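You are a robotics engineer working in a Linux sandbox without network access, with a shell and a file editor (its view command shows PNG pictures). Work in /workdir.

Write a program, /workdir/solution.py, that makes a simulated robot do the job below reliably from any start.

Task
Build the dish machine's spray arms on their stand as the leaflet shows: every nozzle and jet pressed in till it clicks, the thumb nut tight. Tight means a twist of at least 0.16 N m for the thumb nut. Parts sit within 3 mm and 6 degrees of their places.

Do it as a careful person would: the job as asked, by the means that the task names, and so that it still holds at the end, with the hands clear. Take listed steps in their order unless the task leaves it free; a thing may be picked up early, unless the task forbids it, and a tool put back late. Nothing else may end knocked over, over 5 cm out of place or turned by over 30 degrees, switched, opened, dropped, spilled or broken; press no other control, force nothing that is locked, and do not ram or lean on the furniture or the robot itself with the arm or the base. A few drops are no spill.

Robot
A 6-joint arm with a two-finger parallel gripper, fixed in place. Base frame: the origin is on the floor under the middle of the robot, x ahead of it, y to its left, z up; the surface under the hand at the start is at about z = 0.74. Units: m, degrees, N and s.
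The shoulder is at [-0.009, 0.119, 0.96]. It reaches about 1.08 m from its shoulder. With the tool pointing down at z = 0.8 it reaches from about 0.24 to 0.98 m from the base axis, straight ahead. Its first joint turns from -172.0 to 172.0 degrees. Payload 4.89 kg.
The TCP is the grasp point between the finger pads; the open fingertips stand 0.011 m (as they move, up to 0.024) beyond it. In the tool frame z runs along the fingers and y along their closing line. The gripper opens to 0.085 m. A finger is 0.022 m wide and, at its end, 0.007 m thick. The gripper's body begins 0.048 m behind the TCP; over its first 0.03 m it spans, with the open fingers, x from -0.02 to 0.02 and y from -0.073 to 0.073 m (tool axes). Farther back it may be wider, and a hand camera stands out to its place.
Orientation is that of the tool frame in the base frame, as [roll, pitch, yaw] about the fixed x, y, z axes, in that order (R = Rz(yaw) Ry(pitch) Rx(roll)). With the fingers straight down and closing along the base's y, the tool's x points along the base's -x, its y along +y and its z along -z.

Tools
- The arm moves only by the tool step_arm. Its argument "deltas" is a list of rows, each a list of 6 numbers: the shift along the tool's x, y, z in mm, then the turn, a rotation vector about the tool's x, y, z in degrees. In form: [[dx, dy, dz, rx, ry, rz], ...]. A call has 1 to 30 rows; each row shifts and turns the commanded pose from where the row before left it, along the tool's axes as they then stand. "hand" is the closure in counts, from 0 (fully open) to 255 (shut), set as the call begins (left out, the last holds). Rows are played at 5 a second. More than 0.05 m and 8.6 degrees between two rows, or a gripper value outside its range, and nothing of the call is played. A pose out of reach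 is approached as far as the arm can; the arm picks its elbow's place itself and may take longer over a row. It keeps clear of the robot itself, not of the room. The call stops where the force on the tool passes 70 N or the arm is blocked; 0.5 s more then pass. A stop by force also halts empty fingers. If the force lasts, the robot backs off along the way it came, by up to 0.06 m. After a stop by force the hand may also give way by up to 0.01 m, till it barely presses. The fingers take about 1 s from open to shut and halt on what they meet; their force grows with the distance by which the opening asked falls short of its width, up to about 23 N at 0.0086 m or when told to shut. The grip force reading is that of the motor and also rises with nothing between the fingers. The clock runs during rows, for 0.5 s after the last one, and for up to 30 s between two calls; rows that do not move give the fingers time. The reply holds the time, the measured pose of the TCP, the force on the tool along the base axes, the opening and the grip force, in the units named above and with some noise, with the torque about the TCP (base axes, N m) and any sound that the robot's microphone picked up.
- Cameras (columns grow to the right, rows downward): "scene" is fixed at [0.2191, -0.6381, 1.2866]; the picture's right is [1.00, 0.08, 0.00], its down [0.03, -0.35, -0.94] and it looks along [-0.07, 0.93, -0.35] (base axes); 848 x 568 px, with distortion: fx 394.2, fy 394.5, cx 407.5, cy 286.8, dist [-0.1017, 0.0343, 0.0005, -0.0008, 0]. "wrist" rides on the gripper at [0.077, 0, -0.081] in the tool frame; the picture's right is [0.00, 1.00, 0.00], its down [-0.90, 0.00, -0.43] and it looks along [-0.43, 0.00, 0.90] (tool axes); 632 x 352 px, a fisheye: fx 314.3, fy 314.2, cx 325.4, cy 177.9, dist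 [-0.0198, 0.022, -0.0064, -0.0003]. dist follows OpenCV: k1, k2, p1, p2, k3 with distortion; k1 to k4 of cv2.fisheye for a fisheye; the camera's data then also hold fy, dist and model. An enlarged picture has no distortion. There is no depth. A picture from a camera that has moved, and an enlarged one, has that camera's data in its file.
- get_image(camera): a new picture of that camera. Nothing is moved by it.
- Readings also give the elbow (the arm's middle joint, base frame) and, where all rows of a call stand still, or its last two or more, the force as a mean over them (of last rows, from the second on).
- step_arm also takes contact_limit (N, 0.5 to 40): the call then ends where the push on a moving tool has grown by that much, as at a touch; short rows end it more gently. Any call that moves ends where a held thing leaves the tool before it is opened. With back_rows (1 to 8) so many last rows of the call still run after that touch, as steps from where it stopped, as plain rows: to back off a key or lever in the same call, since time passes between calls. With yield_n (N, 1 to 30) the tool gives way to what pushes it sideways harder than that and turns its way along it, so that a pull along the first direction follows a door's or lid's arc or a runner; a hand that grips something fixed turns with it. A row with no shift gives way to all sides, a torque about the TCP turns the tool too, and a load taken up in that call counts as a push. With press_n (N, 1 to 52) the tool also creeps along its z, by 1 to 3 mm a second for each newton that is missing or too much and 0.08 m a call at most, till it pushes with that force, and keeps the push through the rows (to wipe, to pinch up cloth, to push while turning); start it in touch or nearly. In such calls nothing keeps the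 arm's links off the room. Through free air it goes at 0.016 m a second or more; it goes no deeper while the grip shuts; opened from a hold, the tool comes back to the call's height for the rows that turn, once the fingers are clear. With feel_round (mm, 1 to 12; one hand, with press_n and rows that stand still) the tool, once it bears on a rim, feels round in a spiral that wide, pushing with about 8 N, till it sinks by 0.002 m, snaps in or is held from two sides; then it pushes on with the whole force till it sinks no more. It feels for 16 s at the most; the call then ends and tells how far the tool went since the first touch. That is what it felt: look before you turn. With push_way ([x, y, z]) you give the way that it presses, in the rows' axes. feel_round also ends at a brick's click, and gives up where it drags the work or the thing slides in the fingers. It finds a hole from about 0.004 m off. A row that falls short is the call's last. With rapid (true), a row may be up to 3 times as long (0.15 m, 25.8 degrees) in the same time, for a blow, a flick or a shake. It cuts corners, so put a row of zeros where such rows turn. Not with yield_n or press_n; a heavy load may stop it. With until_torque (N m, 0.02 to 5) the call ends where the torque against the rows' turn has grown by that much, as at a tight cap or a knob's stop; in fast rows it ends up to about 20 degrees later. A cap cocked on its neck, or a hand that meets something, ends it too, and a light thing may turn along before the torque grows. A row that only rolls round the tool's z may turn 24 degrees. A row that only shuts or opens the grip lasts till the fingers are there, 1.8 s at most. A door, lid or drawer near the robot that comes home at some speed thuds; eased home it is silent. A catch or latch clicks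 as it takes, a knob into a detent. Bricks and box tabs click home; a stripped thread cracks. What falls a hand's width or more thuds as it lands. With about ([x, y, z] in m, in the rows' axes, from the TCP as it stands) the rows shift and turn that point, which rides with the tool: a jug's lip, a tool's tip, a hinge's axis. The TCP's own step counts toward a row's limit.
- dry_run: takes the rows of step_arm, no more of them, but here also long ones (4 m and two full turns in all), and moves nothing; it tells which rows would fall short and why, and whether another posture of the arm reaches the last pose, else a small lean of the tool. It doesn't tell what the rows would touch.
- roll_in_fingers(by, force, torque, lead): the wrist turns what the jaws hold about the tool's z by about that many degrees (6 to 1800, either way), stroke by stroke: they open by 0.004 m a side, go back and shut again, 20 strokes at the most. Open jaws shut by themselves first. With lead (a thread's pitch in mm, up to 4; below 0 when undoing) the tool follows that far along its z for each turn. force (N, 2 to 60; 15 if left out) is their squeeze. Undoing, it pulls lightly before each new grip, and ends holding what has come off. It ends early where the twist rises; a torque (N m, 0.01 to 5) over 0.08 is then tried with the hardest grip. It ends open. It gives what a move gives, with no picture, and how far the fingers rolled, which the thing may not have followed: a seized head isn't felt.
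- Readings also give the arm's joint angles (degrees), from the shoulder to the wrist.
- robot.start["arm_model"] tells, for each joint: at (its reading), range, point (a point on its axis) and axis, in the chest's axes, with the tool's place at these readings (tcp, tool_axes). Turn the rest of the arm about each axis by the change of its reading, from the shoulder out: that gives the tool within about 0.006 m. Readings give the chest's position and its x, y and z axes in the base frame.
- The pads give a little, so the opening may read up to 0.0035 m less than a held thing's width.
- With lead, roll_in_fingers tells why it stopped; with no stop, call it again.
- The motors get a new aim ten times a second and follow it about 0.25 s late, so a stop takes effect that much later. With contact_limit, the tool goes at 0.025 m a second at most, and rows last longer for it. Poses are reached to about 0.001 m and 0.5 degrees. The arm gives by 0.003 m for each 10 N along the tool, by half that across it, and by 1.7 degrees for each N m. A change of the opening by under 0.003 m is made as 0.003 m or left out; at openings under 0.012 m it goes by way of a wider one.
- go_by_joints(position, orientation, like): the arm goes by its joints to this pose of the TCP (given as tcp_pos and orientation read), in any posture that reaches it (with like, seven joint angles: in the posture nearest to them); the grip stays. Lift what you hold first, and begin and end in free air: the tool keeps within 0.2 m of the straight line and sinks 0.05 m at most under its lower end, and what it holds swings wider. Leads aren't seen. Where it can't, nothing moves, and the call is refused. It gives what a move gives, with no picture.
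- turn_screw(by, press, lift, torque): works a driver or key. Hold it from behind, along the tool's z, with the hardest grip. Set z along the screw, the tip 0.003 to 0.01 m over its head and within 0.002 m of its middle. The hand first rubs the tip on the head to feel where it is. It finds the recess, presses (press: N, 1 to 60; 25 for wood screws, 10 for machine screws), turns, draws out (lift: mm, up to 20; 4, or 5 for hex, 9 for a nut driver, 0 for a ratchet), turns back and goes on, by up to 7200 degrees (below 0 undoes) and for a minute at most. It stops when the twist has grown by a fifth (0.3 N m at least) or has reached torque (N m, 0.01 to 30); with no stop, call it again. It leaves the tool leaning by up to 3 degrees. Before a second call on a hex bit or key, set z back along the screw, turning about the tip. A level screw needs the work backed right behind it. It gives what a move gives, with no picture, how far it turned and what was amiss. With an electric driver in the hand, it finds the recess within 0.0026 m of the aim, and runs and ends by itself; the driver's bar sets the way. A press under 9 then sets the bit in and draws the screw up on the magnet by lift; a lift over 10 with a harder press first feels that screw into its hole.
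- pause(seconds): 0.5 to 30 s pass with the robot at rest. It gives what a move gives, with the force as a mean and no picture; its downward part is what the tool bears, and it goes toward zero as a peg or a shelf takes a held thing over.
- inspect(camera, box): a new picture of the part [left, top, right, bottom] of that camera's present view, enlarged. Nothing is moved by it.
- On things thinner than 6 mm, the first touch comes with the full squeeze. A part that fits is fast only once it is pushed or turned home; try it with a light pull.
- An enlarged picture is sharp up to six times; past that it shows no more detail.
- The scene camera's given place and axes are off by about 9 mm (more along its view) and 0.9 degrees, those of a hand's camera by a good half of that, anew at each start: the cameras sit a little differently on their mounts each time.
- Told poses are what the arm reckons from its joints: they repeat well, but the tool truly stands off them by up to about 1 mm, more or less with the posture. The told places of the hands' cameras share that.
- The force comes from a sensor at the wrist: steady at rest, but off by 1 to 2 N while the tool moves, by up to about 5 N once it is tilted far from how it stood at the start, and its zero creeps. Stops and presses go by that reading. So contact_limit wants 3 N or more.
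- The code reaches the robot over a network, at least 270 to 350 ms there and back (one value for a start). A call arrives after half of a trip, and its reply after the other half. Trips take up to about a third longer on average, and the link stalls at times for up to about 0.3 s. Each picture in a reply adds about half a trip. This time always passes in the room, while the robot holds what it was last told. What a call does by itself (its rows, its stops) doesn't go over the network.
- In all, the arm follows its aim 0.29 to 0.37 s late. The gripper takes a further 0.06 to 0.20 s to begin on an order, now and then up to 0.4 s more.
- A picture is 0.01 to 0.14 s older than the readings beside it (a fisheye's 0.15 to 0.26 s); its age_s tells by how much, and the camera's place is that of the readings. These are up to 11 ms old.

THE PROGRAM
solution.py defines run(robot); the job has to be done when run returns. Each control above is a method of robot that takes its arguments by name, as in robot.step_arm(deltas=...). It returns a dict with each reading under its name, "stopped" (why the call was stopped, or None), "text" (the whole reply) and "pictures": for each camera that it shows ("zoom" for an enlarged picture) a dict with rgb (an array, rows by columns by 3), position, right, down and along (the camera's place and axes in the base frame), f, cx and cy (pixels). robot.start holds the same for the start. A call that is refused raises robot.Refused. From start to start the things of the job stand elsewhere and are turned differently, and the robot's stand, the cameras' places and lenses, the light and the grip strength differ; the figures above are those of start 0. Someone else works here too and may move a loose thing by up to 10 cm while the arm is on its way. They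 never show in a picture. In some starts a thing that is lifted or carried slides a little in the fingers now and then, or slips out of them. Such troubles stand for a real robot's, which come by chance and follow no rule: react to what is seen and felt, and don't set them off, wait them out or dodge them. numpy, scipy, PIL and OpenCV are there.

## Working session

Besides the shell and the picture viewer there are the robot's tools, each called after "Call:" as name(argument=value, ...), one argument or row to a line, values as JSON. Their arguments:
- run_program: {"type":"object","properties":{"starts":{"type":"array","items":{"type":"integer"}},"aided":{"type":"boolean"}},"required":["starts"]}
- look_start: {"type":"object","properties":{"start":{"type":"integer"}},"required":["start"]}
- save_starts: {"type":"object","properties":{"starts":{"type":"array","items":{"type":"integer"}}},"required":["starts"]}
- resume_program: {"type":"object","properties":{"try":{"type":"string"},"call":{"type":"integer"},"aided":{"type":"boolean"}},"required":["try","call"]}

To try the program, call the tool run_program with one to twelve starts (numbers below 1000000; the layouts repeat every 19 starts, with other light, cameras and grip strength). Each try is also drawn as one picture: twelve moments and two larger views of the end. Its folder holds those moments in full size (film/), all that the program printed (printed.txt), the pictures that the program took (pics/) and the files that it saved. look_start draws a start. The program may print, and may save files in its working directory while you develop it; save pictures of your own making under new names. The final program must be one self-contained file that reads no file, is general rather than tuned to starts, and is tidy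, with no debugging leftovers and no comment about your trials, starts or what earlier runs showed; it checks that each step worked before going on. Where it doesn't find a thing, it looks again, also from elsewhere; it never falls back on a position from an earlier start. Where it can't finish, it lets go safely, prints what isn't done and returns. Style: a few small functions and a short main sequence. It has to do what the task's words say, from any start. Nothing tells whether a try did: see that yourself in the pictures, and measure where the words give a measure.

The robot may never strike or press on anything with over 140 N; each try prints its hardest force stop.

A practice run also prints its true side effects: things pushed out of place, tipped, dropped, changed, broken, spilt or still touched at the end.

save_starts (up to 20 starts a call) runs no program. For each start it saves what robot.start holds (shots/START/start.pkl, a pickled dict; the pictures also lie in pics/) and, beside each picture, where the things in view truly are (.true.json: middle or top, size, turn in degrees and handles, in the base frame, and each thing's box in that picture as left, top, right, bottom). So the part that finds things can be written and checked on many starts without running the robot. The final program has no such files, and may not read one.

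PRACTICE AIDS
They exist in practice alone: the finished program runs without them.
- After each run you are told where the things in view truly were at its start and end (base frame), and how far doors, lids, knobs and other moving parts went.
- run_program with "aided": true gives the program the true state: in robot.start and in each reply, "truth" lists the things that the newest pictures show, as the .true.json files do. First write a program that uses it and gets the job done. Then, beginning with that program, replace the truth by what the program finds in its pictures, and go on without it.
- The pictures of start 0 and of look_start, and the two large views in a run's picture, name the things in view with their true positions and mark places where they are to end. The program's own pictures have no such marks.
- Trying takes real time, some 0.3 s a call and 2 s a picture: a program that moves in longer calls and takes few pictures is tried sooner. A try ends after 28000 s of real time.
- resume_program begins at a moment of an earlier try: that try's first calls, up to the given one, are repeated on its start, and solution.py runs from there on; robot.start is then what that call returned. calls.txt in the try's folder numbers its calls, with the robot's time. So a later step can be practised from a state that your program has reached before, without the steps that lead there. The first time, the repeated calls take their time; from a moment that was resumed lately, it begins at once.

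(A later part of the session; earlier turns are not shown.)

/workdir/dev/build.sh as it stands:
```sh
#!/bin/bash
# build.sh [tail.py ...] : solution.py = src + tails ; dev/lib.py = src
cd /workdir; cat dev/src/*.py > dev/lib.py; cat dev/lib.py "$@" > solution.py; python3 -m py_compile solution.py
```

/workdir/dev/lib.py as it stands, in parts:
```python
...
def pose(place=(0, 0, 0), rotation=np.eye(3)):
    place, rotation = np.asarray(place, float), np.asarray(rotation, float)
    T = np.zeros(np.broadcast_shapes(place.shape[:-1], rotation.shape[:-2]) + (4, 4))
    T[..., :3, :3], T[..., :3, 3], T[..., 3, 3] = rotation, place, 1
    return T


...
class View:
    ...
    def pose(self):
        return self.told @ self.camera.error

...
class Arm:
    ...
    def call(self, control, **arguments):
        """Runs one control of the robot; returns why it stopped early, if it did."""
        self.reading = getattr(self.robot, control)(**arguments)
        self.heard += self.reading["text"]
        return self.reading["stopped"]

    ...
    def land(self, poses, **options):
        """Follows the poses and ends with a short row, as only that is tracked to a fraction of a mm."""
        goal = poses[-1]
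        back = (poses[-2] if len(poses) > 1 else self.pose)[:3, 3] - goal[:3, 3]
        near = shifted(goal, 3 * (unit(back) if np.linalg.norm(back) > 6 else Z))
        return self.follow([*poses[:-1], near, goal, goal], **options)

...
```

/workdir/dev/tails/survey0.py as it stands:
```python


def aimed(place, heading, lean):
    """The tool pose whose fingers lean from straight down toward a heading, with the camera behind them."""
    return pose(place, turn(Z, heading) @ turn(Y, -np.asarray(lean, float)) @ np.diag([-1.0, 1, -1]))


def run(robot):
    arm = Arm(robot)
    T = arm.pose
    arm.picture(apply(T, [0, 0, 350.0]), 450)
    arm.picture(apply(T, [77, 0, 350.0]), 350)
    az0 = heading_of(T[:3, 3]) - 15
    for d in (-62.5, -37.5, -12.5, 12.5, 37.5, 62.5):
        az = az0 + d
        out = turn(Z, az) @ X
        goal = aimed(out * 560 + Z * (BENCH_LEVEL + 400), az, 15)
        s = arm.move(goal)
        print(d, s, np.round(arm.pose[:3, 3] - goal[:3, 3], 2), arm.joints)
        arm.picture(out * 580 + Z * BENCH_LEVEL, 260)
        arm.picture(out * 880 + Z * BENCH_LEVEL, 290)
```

View /workdir/v/a.png

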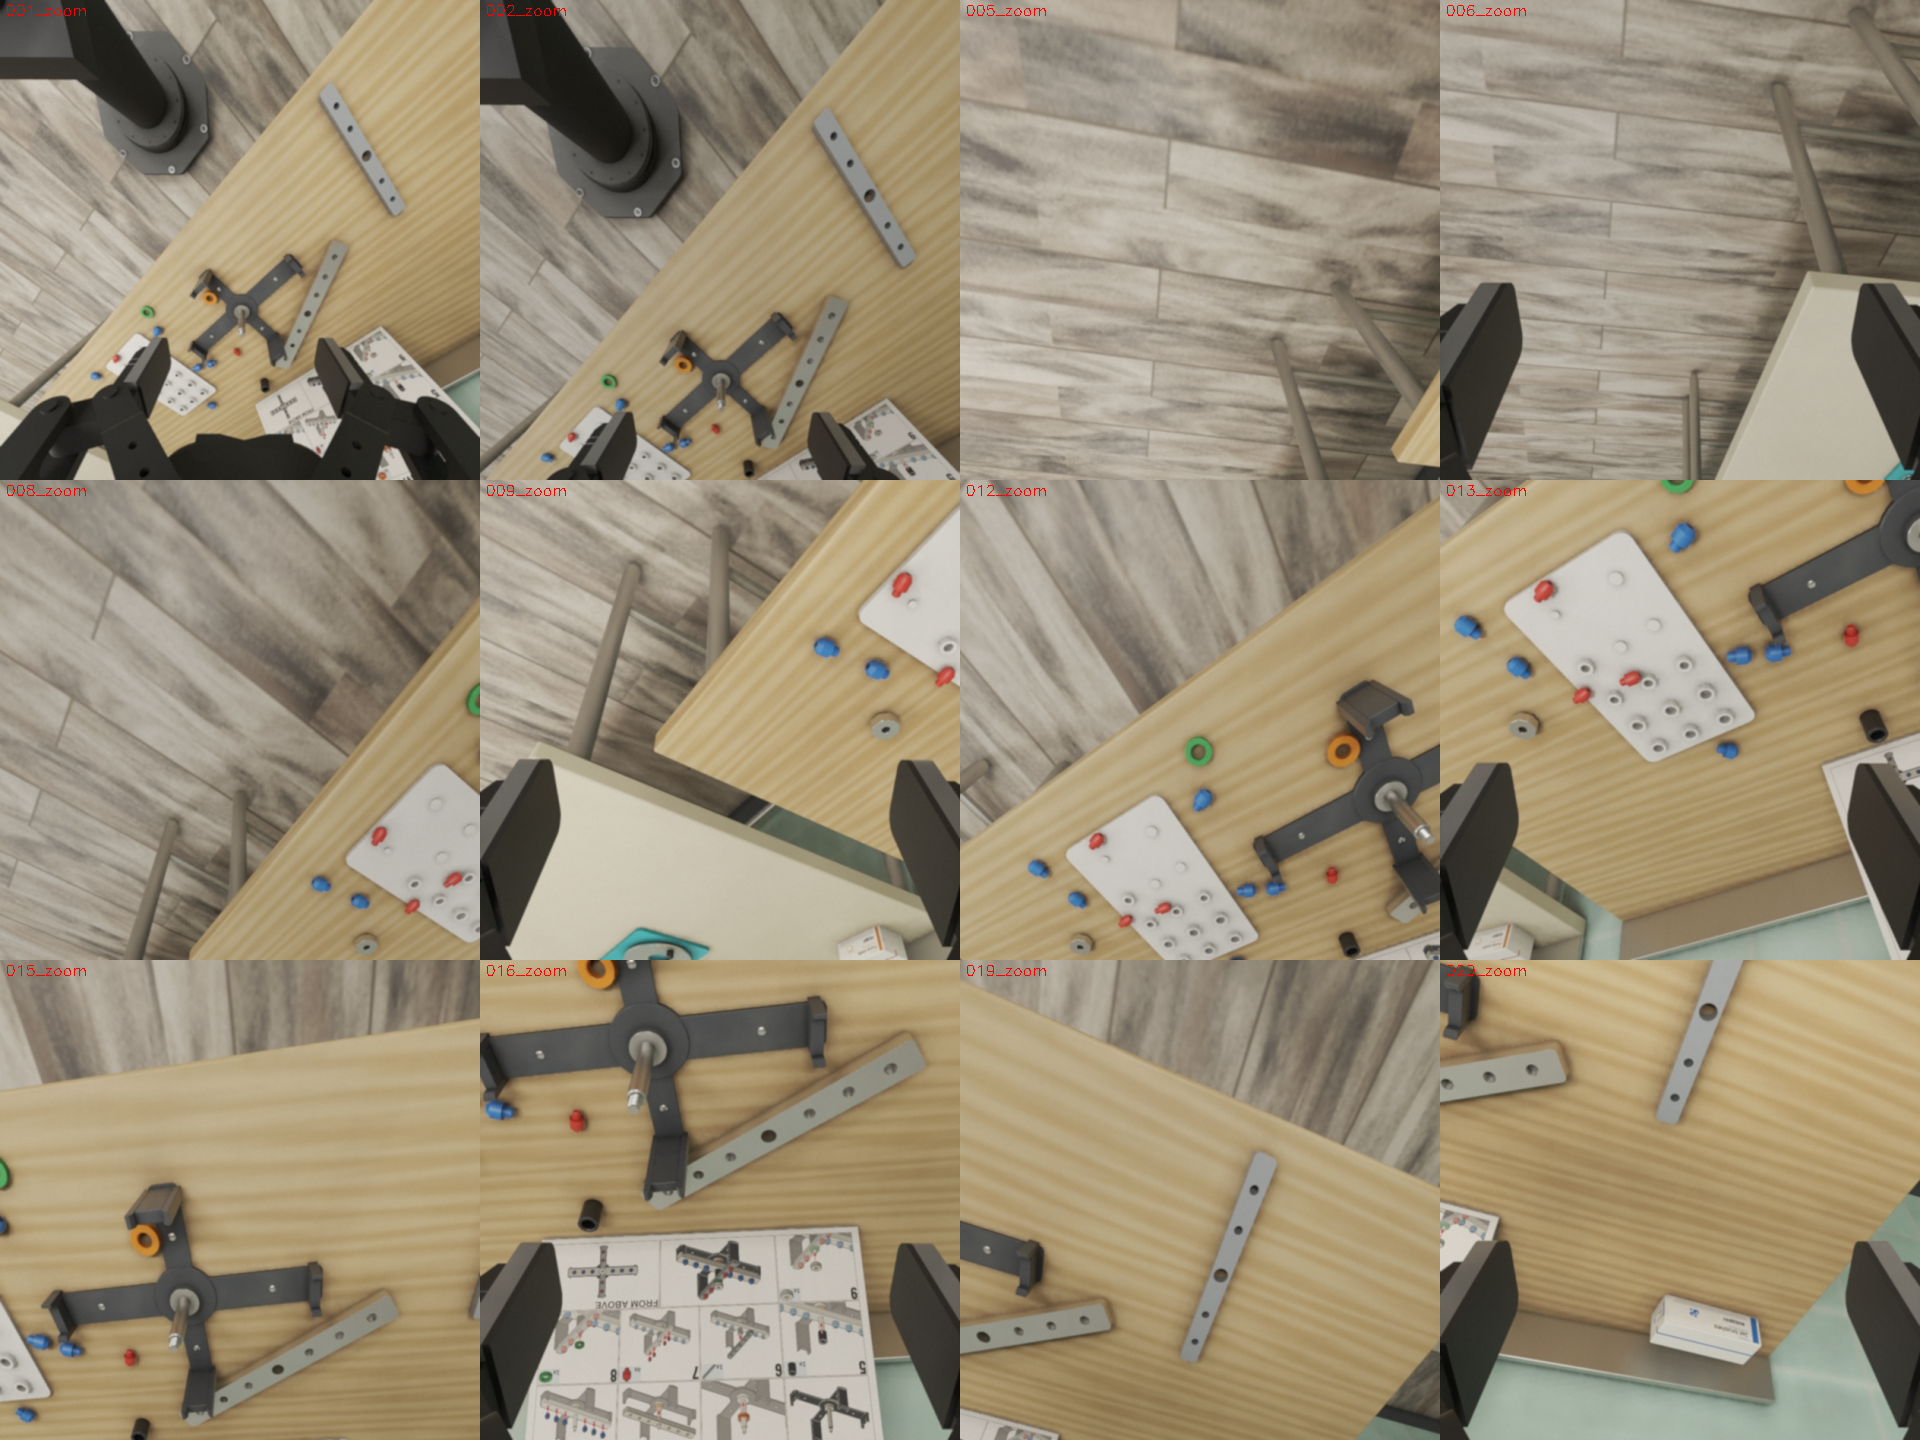

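```bash
cd /workdir && python3 - <<'EOF'
p='dev/tails/survey0.py'
s=open(p).read()
s=s.replace("""        print(d, s, np.round(arm.pose[:3, 3] - goal[:3, 3], 2), arm.joints)
""","""        e0 = np.round(arm.pose[:3, 3] - goal[:3, 3], 2)
        arm.call("pause", seconds=0.5)
        e1 = np.round(arm.pose[:3, 3] - goal[:3, 3], 2)
        arm.land([goal])
        e2 = np.round(arm.pose[:3, 3] - goal[:3, 3], 2)
        open("land.txt", "a").write(f"{d} {s} {e0} {e1} {e2}\\n")
""")
open(p,'w').write(s)
EOF
dev/build.sh dev/tails/survey0.py
```

```text
(no output)
```

Call:
run_program(
  starts=[1,2,3,4,5,6,7,8,9],
)

```text
start 1: the program ran to its end; ended at 43 s after 32 calls; force stops 0; side effects: none; picture: runs/010_start1/film.png
truly, at the start (base frame, m): wash arm middle [0.481, 0.458, 0.751], turned 158.0 degrees; rinse arm middle [0.294, 0.664, 0.748], turned -138.0 degrees; thrust bearing middle [0.717, 0.273, 0.745], turned -102.0 degrees; spacer sleeve middle [0.972, 0.05, 0.757], turned -133.0 degrees; top washer middle [0.59, 0.191, 0.744], turned -7.0 degrees; wash nozzle middle [0.784, -0.011, 0.758], turned 39.0 degrees; wash nozzle middle [1.004, 0.084, 0.75], turned -74.0 degrees; wash nozzle middle [0.603, 0.274, 0.758], turned -165.0 degrees; wash nozzle middle [0.644, 0.107, 0.75], turned 75.0 degrees; wash nozzle middle [0.627, -0.042, 0.75], turned -174.0 degrees; wash nozzle middle [0.79, -0.121, 0.75], turned 69.0 degrees; rinse jet middle [0.704, -0.068, 0.748], turned 173.0 degrees; rinse jet middle [0.745, -0.095, 0.748], turned 154.0 degrees; rinse jet middle [0.653, 0.149, 0.748], turned 161.0 degrees; rinse jet middle [0.717, 0.132, 0.748], turned 70.0 degrees; thumb nut middle [0.569, 0.074, 0.749], turned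 -7.0 degrees
truly, at the end (base frame, m): wash arm middle [0.481, 0.458, 0.751], turned 158.0 degrees; rinse arm middle [0.294, 0.664, 0.748], turned -138.0 degrees; thrust bearing middle [0.717, 0.273, 0.745], turned -102.0 degrees; spacer sleeve middle [0.972, 0.05, 0.757], turned -133.0 degrees; top washer middle [0.59, 0.191, 0.744], turned -7.0 degrees; wash nozzle middle [0.784, -0.011, 0.758], turned 39.0 degrees; wash nozzle middle [1.004, 0.084, 0.75], turned -74.0 degrees; wash nozzle middle [0.603, 0.274, 0.758], turned -165.0 degrees; wash nozzle middle [0.644, 0.107, 0.75], turned 75.0 degrees; wash nozzle middle [0.627, -0.042, 0.75], turned -174.0 degrees; wash nozzle middle [0.79, -0.121, 0.75], turned 69.0 degrees; rinse jet middle [0.704, -0.068, 0.748], turned 173.0 degrees; rinse jet middle [0.745, -0.095, 0.748], turned 154.0 degrees; rinse jet middle [0.653, 0.149, 0.748], turned 161.0 degrees; rinse jet middle [0.717, 0.132, 0.748], turned 70.0 degrees; thumb nut middle [0.569, 0.074, 0.749], turned -7.0 degrees

start 2: the program ran to its end; ended at 43 s after 32 calls; force stops 0; side effects: none; picture: runs/010_start2/film.png
truly, at the start (base frame, m): wash arm middle [0.445, 0.454, 0.751], turned -21.0 degrees; rinse arm middle [0.222, 0.583, 0.748], turned 70.0 degrees; thrust bearing middle [0.548, 0.039, 0.745], turned 5.0 degrees; spacer sleeve middle [0.838, -0.109, 0.753], turned -138.0 degrees; top washer middle [0.467, 0.081, 0.744], turned -61.0 degrees; wash nozzle middle [0.978, 0.06, 0.75], turned 156.0 degrees; wash nozzle middle [0.646, -0.19, 0.75], turned -157.0 degrees; wash nozzle middle [0.637, 0.072, 0.75], turned 58.0 degrees; wash nozzle middle [0.953, -0.001, 0.75], turned 153.0 degrees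; wash nozzle middle [0.54, -0.087, 0.75], turned 11.0 degrees; wash nozzle middle [0.72, -0.079, 0.75], turned -88.0 degrees; rinse jet middle [0.679, 0.308, 0.748], turned 39.0 degrees; rinse jet middle [0.903, -0.028, 0.748], turned -32.0 degrees; rinse jet middle [0.585, 0.132, 0.754], turned -124.0 degrees; rinse jet middle [0.526, -0.048, 0.748], turned 109.0 degrees; thumb nut middle [0.683, -0.002, 0.757], turned 128.0 degrees
truly, at the end (base frame, m): wash arm middle [0.445, 0.454, 0.751], turned -21.0 degrees; rinse arm middle [0.222, 0.583, 0.748], turned 70.0 degrees; thrust bearing middle [0.548, 0.039, 0.745], turned 5.0 degrees; spacer sleeve middle [0.838, -0.109, 0.753], turned -138.0 degrees; top washer middle [0.467, 0.081, 0.744], turned -61.0 degrees; wash nozzle middle [0.978, 0.06, 0.75], turned 156.0 degrees; wash nozzle middle [0.646, -0.19, 0.75], turned -157.0 degrees; wash nozzle middle [0.637, 0.072, 0.75], turned 58.0 degrees; wash nozzle middle [0.953, -0.001, 0.75], turned 153.0 degrees; wash nozzle middle [0.54, -0.087, 0.75], turned 11.0 degrees; wash nozzle middle [0.72, -0.079, 0.75], turned -88.0 degrees; rinse jet middle [0.903, -0.028, 0.748], turned -32.0 degrees; rinse jet middle [0.585, 0.132, 0.754], turned -124.0 degrees; rinse jet middle [0.526, -0.048, 0.748], turned 109.0 degrees; thumb nut middle [0.683, -0.002, 0.757], turned 128.0 degrees

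start 3: the program ran to its end; ended at 42 s after 32 calls; force stops 0; side effects: none; picture: runs/010_start3/film.png
truly, at the start (base frame, m): wash arm middle [0.173, 0.616, 0.751], turned 61.0 degrees; rinse arm middle [0.253, 0.418, 0.748], turned -117.0 degrees; thrust bearing middle [0.367, 0.158, 0.745], turned 7.0 degrees; spacer sleeve middle [0.493, 0.0, 0.753], turned -51.0 degrees; top washer middle [0.539, 0.287, 0.744], turned 0.0 degrees; wash nozzle middle [0.804, 0.153, 0.75], turned -1.0 degrees; wash nozzle middle [0.651, 0.259, 0.75], turned 169.0 degrees; wash nozzle middle [0.453, -0.003, 0.75], turned 155.0 degrees; wash nozzle middle [0.76, 0.095, 0.758], turned -161.0 degrees; wash nozzle middle [0.467, 0.057, 0.75], turned 179.0 degrees; wash nozzle middle [0.769, 0.219, 0.75], turned -87.0 degrees; rinse jet middle [0.701, -0.045, 0.748], turned 38.0 degrees; rinse jet middle [0.804, 0.045, 0.748], turned 170.0 degrees; rinse jet middle [0.556, 0.047, 0.756], turned -122.0 degrees; rinse jet middle [0.492, 0.1, 0.748], turned -64.0 degrees; thumb nut middle [0.573, -0.081, 0.749], turned 114.0 degrees
truly, at the end (base frame, m): wash arm middle [0.173, 0.616, 0.751], turned 61.0 degrees; rinse arm middle [0.253, 0.418, 0.748], turned -117.0 degrees; thrust bearing middle [0.367, 0.158, 0.745], turned 7.0 degrees; spacer sleeve middle [0.493, 0.0, 0.753], turned -51.0 degrees; top washer middle [0.539, 0.287, 0.744], turned 0.0 degrees; wash nozzle middle [0.804, 0.153, 0.75], turned -1.0 degrees; wash nozzle middle [0.651, 0.259, 0.75], turned 169.0 degrees; wash nozzle middle [0.453, -0.003, 0.75], turned 155.0 degrees; wash nozzle middle [0.76, 0.095, 0.758], turned -161.0 degrees; wash nozzle middle [0.467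, 0.057, 0.75], turned 179.0 degrees; wash nozzle middle [0.769, 0.219, 0.75], turned -87.0 degrees; rinse jet middle [0.701, -0.045, 0.748], turned 38.0 degrees; rinse jet middle [0.804, 0.045, 0.748], turned 170.0 degrees; rinse jet middle [0.556, 0.047, 0.756], turned -122.0 degrees; rinse jet middle [0.492, 0.1, 0.748], turned -64.0 degrees; thumb nut middle [0.573, -0.081, 0.749], turned 114.0 degrees

start 4: the program ran to its end; ended at 42 s after 32 calls; force stops 0; side effects: none; picture: runs/010_start4/film.png
truly, at the start (base frame, m): wash arm middle [0.332, 0.485, 0.751], turned 45.0 degrees; rinse arm middle [0.204, 0.607, 0.748], turned 92.0 degrees; thrust bearing middle [0.407, 0.209, 0.752], turned 74.0 degrees; spacer sleeve middle [0.668, 0.277, 0.757], turned -87.0 degrees; top washer middle [0.562, -0.085, 0.744], turned -67.0 degrees; wash nozzle middle [0.627, -0.031, 0.758], turned -14.0 degrees; wash nozzle middle [0.559, 0.285, 0.75], turned 167.0 degrees; wash nozzle middle [0.753, 0.217, 0.753], turned 57.0 degrees; wash nozzle middle [0.41, 0.057, 0.75], turned 1.0 degrees; wash nozzle middle [0.819, 0.191, 0.75], turned 24.0 degrees; wash nozzle middle [0.664, -0.006, 0.758], turned -85.0 degrees; rinse jet middle [0.484, 0.349, 0.748], turned 172.0 degrees; rinse jet middle [0.675, 0.205, 0.748], turned -95.0 degrees; rinse jet middle [0.842, 0.113, 0.748], turned -115.0 degrees; rinse jet middle [0.494, -0.014, 0.748], turned -179.0 degrees; thumb nut middle [0.736, -0.1, 0.749], turned -130.0 degrees
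truly, at the end (base frame, m): wash arm middle [0.332, 0.485, 0.751], turned 45.0 degrees; rinse arm middle [0.204, 0.607, 0.748], turned 92.0 degrees; thrust bearing middle [0.407, 0.209, 0.752], turned 74.0 degrees; spacer sleeve middle [0.668, 0.277, 0.757], turned -87.0 degrees; top washer middle [0.562, -0.085, 0.744], turned -67.0 degrees; wash nozzle middle [0.627, -0.031, 0.758], turned -14.0 degrees; wash nozzle middle [0.559, 0.285, 0.75], turned 167.0 degrees; wash nozzle middle [0.753, 0.217, 0.753], turned 57.0 degrees; wash nozzle middle [0.819, 0.191, 0.75], turned 24.0 degrees; wash nozzle middle [0.664, -0.006, 0.758], turned -85.0 degrees; rinse jet middle [0.484, 0.349, 0.748], turned 172.0 degrees; rinse jet middle [0.675, 0.205, 0.748], turned -95.0 degrees; rinse jet middle [0.842, 0.113, 0.748], turned -115.0 degrees; thumb nut middle [0.736, -0.1, 0.749], turned -130.0 degrees

start 5: the program ran to its end; ended at 45 s after 32 calls; force stops 0; side effects: none; picture: runs/010_start5/film.png
truly, at the start (base frame, m): wash arm middle [0.482, 0.457, 0.751], turned 46.0 degrees; rinse arm middle [0.307, 0.493, 0.748], turned -101.0 degrees; thrust bearing middle [0.87, -0.108, 0.745], turned 145.0 degrees; spacer sleeve middle [0.768, 0.3, 0.757], turned 154.0 degrees; top washer middle [1.017, 0.026, 0.744], turned -27.0 degrees; wash nozzle middle [0.607, 0.23, 0.758], turned 150.0 degrees; wash nozzle middle [0.68, 0.151, 0.75], turned 134.0 degrees; wash nozzle middle [0.704, 0.221, 0.75], turned 153.0 degrees; wash nozzle middle [0.624, 0.289, 0.758], turned -44.0 degrees; wash nozzle middle [0.786, 0.146, 0.75], turned 142.0 degrees; wash nozzle middle [0.718, -0.068, 0.75], turned -146.0 degrees; rinse jet middle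 [0.692, 0.098, 0.748], turned 67.0 degrees; rinse jet middle [0.714, 0.065, 0.748], turned 135.0 degrees; rinse jet middle [0.783, -0.08, 0.756], turned -45.0 degrees; rinse jet middle [0.75, -0.11, 0.748], turned -103.0 degrees; thumb nut middle [0.848, 0.237, 0.749], turned 134.0 degrees
truly, at the end (base frame, m): wash arm middle [0.482, 0.457, 0.751], turned 46.0 degrees; rinse arm middle [0.307, 0.493, 0.748], turned -101.0 degrees; thrust bearing middle [0.87, -0.108, 0.745], turned 145.0 degrees; spacer sleeve middle [0.768, 0.3, 0.757], turned 154.0 degrees; top washer middle [1.017, 0.026, 0.744], turned -27.0 degrees; wash nozzle middle [0.607, 0.23, 0.758], turned 150.0 degrees; wash nozzle middle [0.68, 0.151, 0.75], turned 134.0 degrees; wash nozzle middle [0.704, 0.221, 0.75], turned 153.0 degrees; wash nozzle middle [0.624, 0.289, 0.758], turned -44.0 degrees; wash nozzle middle [0.786, 0.146, 0.75], turned 142.0 degrees; wash nozzle middle [0.718, -0.068, 0.75], turned -146.0 degrees; rinse jet middle [0.692, 0.098, 0.748], turned 67.0 degrees; rinse jet middle [0.714, 0.065, 0.748], turned 135.0 degrees; rinse jet middle [0.783, -0.08, 0.756], turned -45.0 degrees; rinse jet middle [0.75, -0.11, 0.748], turned -103.0 degrees; thumb nut middle [0.848, 0.237, 0.749], turned 134.0 degrees

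start 6: the program ran to its end; ended at 43 s after 32 calls; force stops 0; side effects: none; picture: runs/010_start6/film.png
truly, at the start (base frame, m): wash arm middle [0.562, 0.218, 0.751], turned -63.0 degrees; rinse arm middle [0.583, -0.015, 0.748], turned -178.0 degrees; thrust bearing middle [0.742, -0.25, 0.745], turned 7.0 degrees; spacer sleeve middle [0.536, -0.389, 0.757], turned -150.0 degrees; top washer middle [0.595, -0.321, 0.75], turned -86.0 degrees; wash nozzle middle [0.607, -0.149, 0.75], turned -96.0 degrees; wash nozzle middle [0.532, -0.514, 0.758], turned 68.0 degrees; wash nozzle middle [0.506, -0.621, 0.75], turned -123.0 degrees; wash nozzle middle [0.662, -0.24, 0.75], turned -3.0 degrees; wash nozzle middle [0.703, -0.639, 0.75], turned 20.0 degrees; wash nozzle middle [0.503, -0.237, 0.75], turned -44.0 degrees; rinse jet middle [0.598, -0.545, 0.756], turned 63.0 degrees; rinse jet middle [0.461, -0.236, 0.748], turned 113.0 degrees; rinse jet middle [0.773, -0.454, 0.748], turned -58.0 degrees; rinse jet middle [0.385, -0.592, 0.748], turned 68.0 degrees; thumb nut middle [0.646, -0.654, 0.749], turned -90.0 degrees
truly, at the end (base frame, m): wash arm middle [0.562, 0.218, 0.751], turned -63.0 degrees; rinse arm middle [0.583, -0.015, 0.748], turned -178.0 degrees; thrust bearing middle [0.742, -0.25, 0.745], turned 7.0 degrees; spacer sleeve middle [0.536, -0.389, 0.757], turned -150.0 degrees; top washer middle [0.595, -0.321, 0.75], turned -86.0 degrees; wash nozzle middle [0.607, -0.149, 0.75], turned -96.0 degrees; wash nozzle middle [0.532, -0.514, 0.758], turned 68.0 degrees; wash nozzle middle [0.506, -0.621, 0.75], turned -123.0 degrees; wash nozzle middle [0.662, -0.24, 0.75], turned -3.0 degrees; wash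 nozzle middle [0.703, -0.639, 0.75], turned 20.0 degrees; wash nozzle middle [0.503, -0.237, 0.75], turned -44.0 degrees; rinse jet middle [0.598, -0.545, 0.756], turned 63.0 degrees; rinse jet middle [0.461, -0.236, 0.748], turned 113.0 degrees; rinse jet middle [0.773, -0.454, 0.748], turned -58.0 degrees; rinse jet middle [0.385, -0.592, 0.748], turned 68.0 degrees; thumb nut middle [0.646, -0.654, 0.749], turned -90.0 degrees

start 7: the program ran to its end; ended at 44 s after 32 calls; force stops 0; side effects: none; picture: runs/010_start7/film.png
truly, at the start (base frame, m): wash arm middle [0.322, 0.208, 0.751], turned 124.0 degrees; rinse arm middle [0.283, 0.516, 0.748], turned 100.0 degrees; thrust bearing middle [0.454, 0.035, 0.745], turned 115.0 degrees; spacer sleeve middle [0.658, 0.207, 0.757], turned -19.0 degrees; top washer middle [0.712, 0.123, 0.744], turned 108.0 degrees; wash nozzle middle [0.83, 0.001, 0.758], turned -80.0 degrees; wash nozzle middle [0.774, 0.226, 0.75], turned -180.0 degrees; wash nozzle middle [0.62, 0.131, 0.756], turned 124.0 degrees; wash nozzle middle [0.679, 0.03, 0.75], turned -128.0 degrees; wash nozzle middle [0.568, -0.094, 0.75], turned 140.0 degrees; wash nozzle middle [0.566, 0.004, 0.75], turned -140.0 degrees; rinse jet middle [0.735, 0.212, 0.748], turned 1.0 degrees; rinse jet middle [0.864, 0.113, 0.749], turned 11.0 degrees; rinse jet middle [0.585, 0.064, 0.748], turned 57.0 degrees; rinse jet middle [0.833, -0.138, 0.748], turned -71.0 degrees; thumb nut middle [0.739, -0.232, 0.749], turned 108.0 degrees
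truly, at the end (base frame, m): wash arm middle [0.322, 0.208, 0.751], turned 124.0 degrees; rinse arm middle [0.283, 0.516, 0.748], turned 100.0 degrees; thrust bearing middle [0.454, 0.035, 0.745], turned 115.0 degrees; spacer sleeve middle [0.658, 0.207, 0.757], turned -19.0 degrees; top washer middle [0.712, 0.123, 0.744], turned 108.0 degrees; wash nozzle middle [0.83, 0.001, 0.758], turned -80.0 degrees; wash nozzle middle [0.774, 0.226, 0.75], turned -180.0 degrees; wash nozzle middle [0.62, 0.131, 0.756], turned 124.0 degrees; wash nozzle middle [0.679, 0.03, 0.75], turned -128.0 degrees; wash nozzle middle [0.568, -0.094, 0.75], turned 140.0 degrees; wash nozzle middle [0.566, 0.004, 0.75], turned -140.0 degrees; rinse jet middle [0.735, 0.212, 0.748], turned 1.0 degrees; rinse jet middle [0.864, 0.113, 0.749], turned 11.0 degrees; rinse jet middle [0.585, 0.064, 0.748], turned 57.0 degrees; rinse jet middle [0.833, -0.138, 0.748], turned -71.0 degrees; thumb nut middle [0.739, -0.232, 0.749], turned 108.0 degrees

start 8: the program ran to its end; ended at 45 s after 32 calls; force stops 0; side effects: none; picture: runs/010_start8/film.png
truly, at the start (base frame, m): wash arm middle [0.434, 0.435, 0.751], turned -178.0 degrees; rinse arm middle [0.286, 0.656, 0.748], turned 83.0 degrees; thrust bearing middle [0.593, 0.029, 0.745], turned 136.0 degrees; spacer sleeve middle [0.528, 0.059, 0.757], turned -167.0 degrees; top washer middle [0.691, 0.397, 0.744], turned -96.0 degrees; wash nozzle middle [0.724, -0.131, 0.75], turned 73.0 degrees; wash nozzle middle [0.717, 0.341, 0.75], turned -26.0 degrees; wash nozzle middle [0.801, -0.103, 0.75], turned 157.0 degrees; wash nozzle middle [0.465, 0.141, 0.75], turned 1.0 degrees; wash nozzle middle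 [0.749, 0.159, 0.75], turned -175.0 degrees; wash nozzle middle [0.641, -0.107, 0.75], turned 95.0 degrees; rinse jet middle [0.518, 0.141, 0.748], turned 31.0 degrees; rinse jet middle [0.55, 0.125, 0.748], turned -150.0 degrees; rinse jet middle [0.588, -0.039, 0.748], turned 13.0 degrees; rinse jet middle [0.639, 0.104, 0.748], turned 0.0 degrees; thumb nut middle [0.811, 0.237, 0.749], turned 169.0 degrees
truly, at the end (base frame, m): wash arm middle [0.434, 0.435, 0.751], turned -178.0 degrees; rinse arm middle [0.286, 0.656, 0.748], turned 83.0 degrees; thrust bearing middle [0.593, 0.029, 0.745], turned 136.0 degrees; spacer sleeve middle [0.528, 0.059, 0.757], turned -167.0 degrees; top washer middle [0.691, 0.397, 0.744], turned -96.0 degrees; wash nozzle middle [0.724, -0.131, 0.75], turned 73.0 degrees; wash nozzle middle [0.717, 0.341, 0.75], turned -26.0 degrees; wash nozzle middle [0.801, -0.103, 0.75], turned 157.0 degrees; wash nozzle middle [0.465, 0.141, 0.75], turned 1.0 degrees; wash nozzle middle [0.749, 0.159, 0.75], turned -175.0 degrees; wash nozzle middle [0.641, -0.107, 0.75], turned 95.0 degrees; rinse jet middle [0.518, 0.141, 0.748], turned 31.0 degrees; rinse jet middle [0.55, 0.125, 0.748], turned -150.0 degrees; rinse jet middle [0.588, -0.039, 0.748], turned 13.0 degrees; rinse jet middle [0.639, 0.104, 0.748], turned 0.0 degrees; thumb nut middle [0.811, 0.237, 0.749], turned 169.0 degrees

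start 9: the program ran to its end; ended at 45 s after 32 calls; force stops 0; side effects: none; picture: runs/010_start9/film.png
truly, at the start (base frame, m): wash arm middle [0.438, 0.364, 0.751], turned 68.0 degrees; rinse arm middle [0.367, 0.538, 0.748], turned -140.0 degrees; thrust bearing middle [0.956, 0.087, 0.745], turned -150.0 degrees; spacer sleeve middle [0.602, 0.065, 0.757], turned 65.0 degrees; top washer middle [0.695, 0.24, 0.744], turned 156.0 degrees; wash nozzle middle [0.714, 0.323, 0.75], turned 20.0 degrees; wash nozzle middle [0.778, -0.167, 0.75], turned -26.0 degrees; wash nozzle middle [0.657, -0.102, 0.75], turned 165.0 degrees; wash nozzle middle [0.622, 0.13, 0.75], turned -148.0 degrees; wash nozzle middle [0.569, -0.046, 0.75], turned -55.0 degrees; wash nozzle middle [0.978, -0.012, 0.75], turned 76.0 degrees; rinse jet middle [0.71, 0.205, 0.748], turned 178.0 degrees; rinse jet middle [0.774, -0.031, 0.756], turned -37.0 degrees; rinse jet middle [0.948, -0.04, 0.748], turned 128.0 degrees; rinse jet middle [0.569, 0.201, 0.756], turned 175.0 degrees; thumb nut middle [0.434, 0.131, 0.749], turned 166.0 degrees
truly, at the end (base frame, m): wash arm middle [0.438, 0.364, 0.751], turned 68.0 degrees; rinse arm middle [0.367, 0.538, 0.748], turned -140.0 degrees; thrust bearing middle [0.956, 0.087, 0.745], turned -150.0 degrees; spacer sleeve middle [0.602, 0.065, 0.757], turned 65.0 degrees; top washer middle [0.695, 0.24, 0.744], turned 156.0 degrees; wash nozzle middle [0.714, 0.323, 0.75], turned 20.0 degrees; wash nozzle middle [0.778, -0.167, 0.75], turned -26.0 degrees; wash nozzle middle [0.657, -0.102, 0.75], turned 165.0 degrees; wash nozzle middle [0.622, 0.13, 0.75], turned -148.0 degrees; wash nozzle middle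 [0.569, -0.046, 0.75], turned -55.0 degrees; wash nozzle middle [0.978, -0.012, 0.75], turned 76.0 degrees; rinse jet middle [0.71, 0.205, 0.748], turned 178.0 degrees; rinse jet middle [0.774, -0.031, 0.756], turned -37.0 degrees; rinse jet middle [0.948, -0.04, 0.748], turned 128.0 degrees; rinse jet middle [0.569, 0.201, 0.756], turned 175.0 degrees; thumb nut middle [0.434, 0.131, 0.749], turned 166.0 degrees
```

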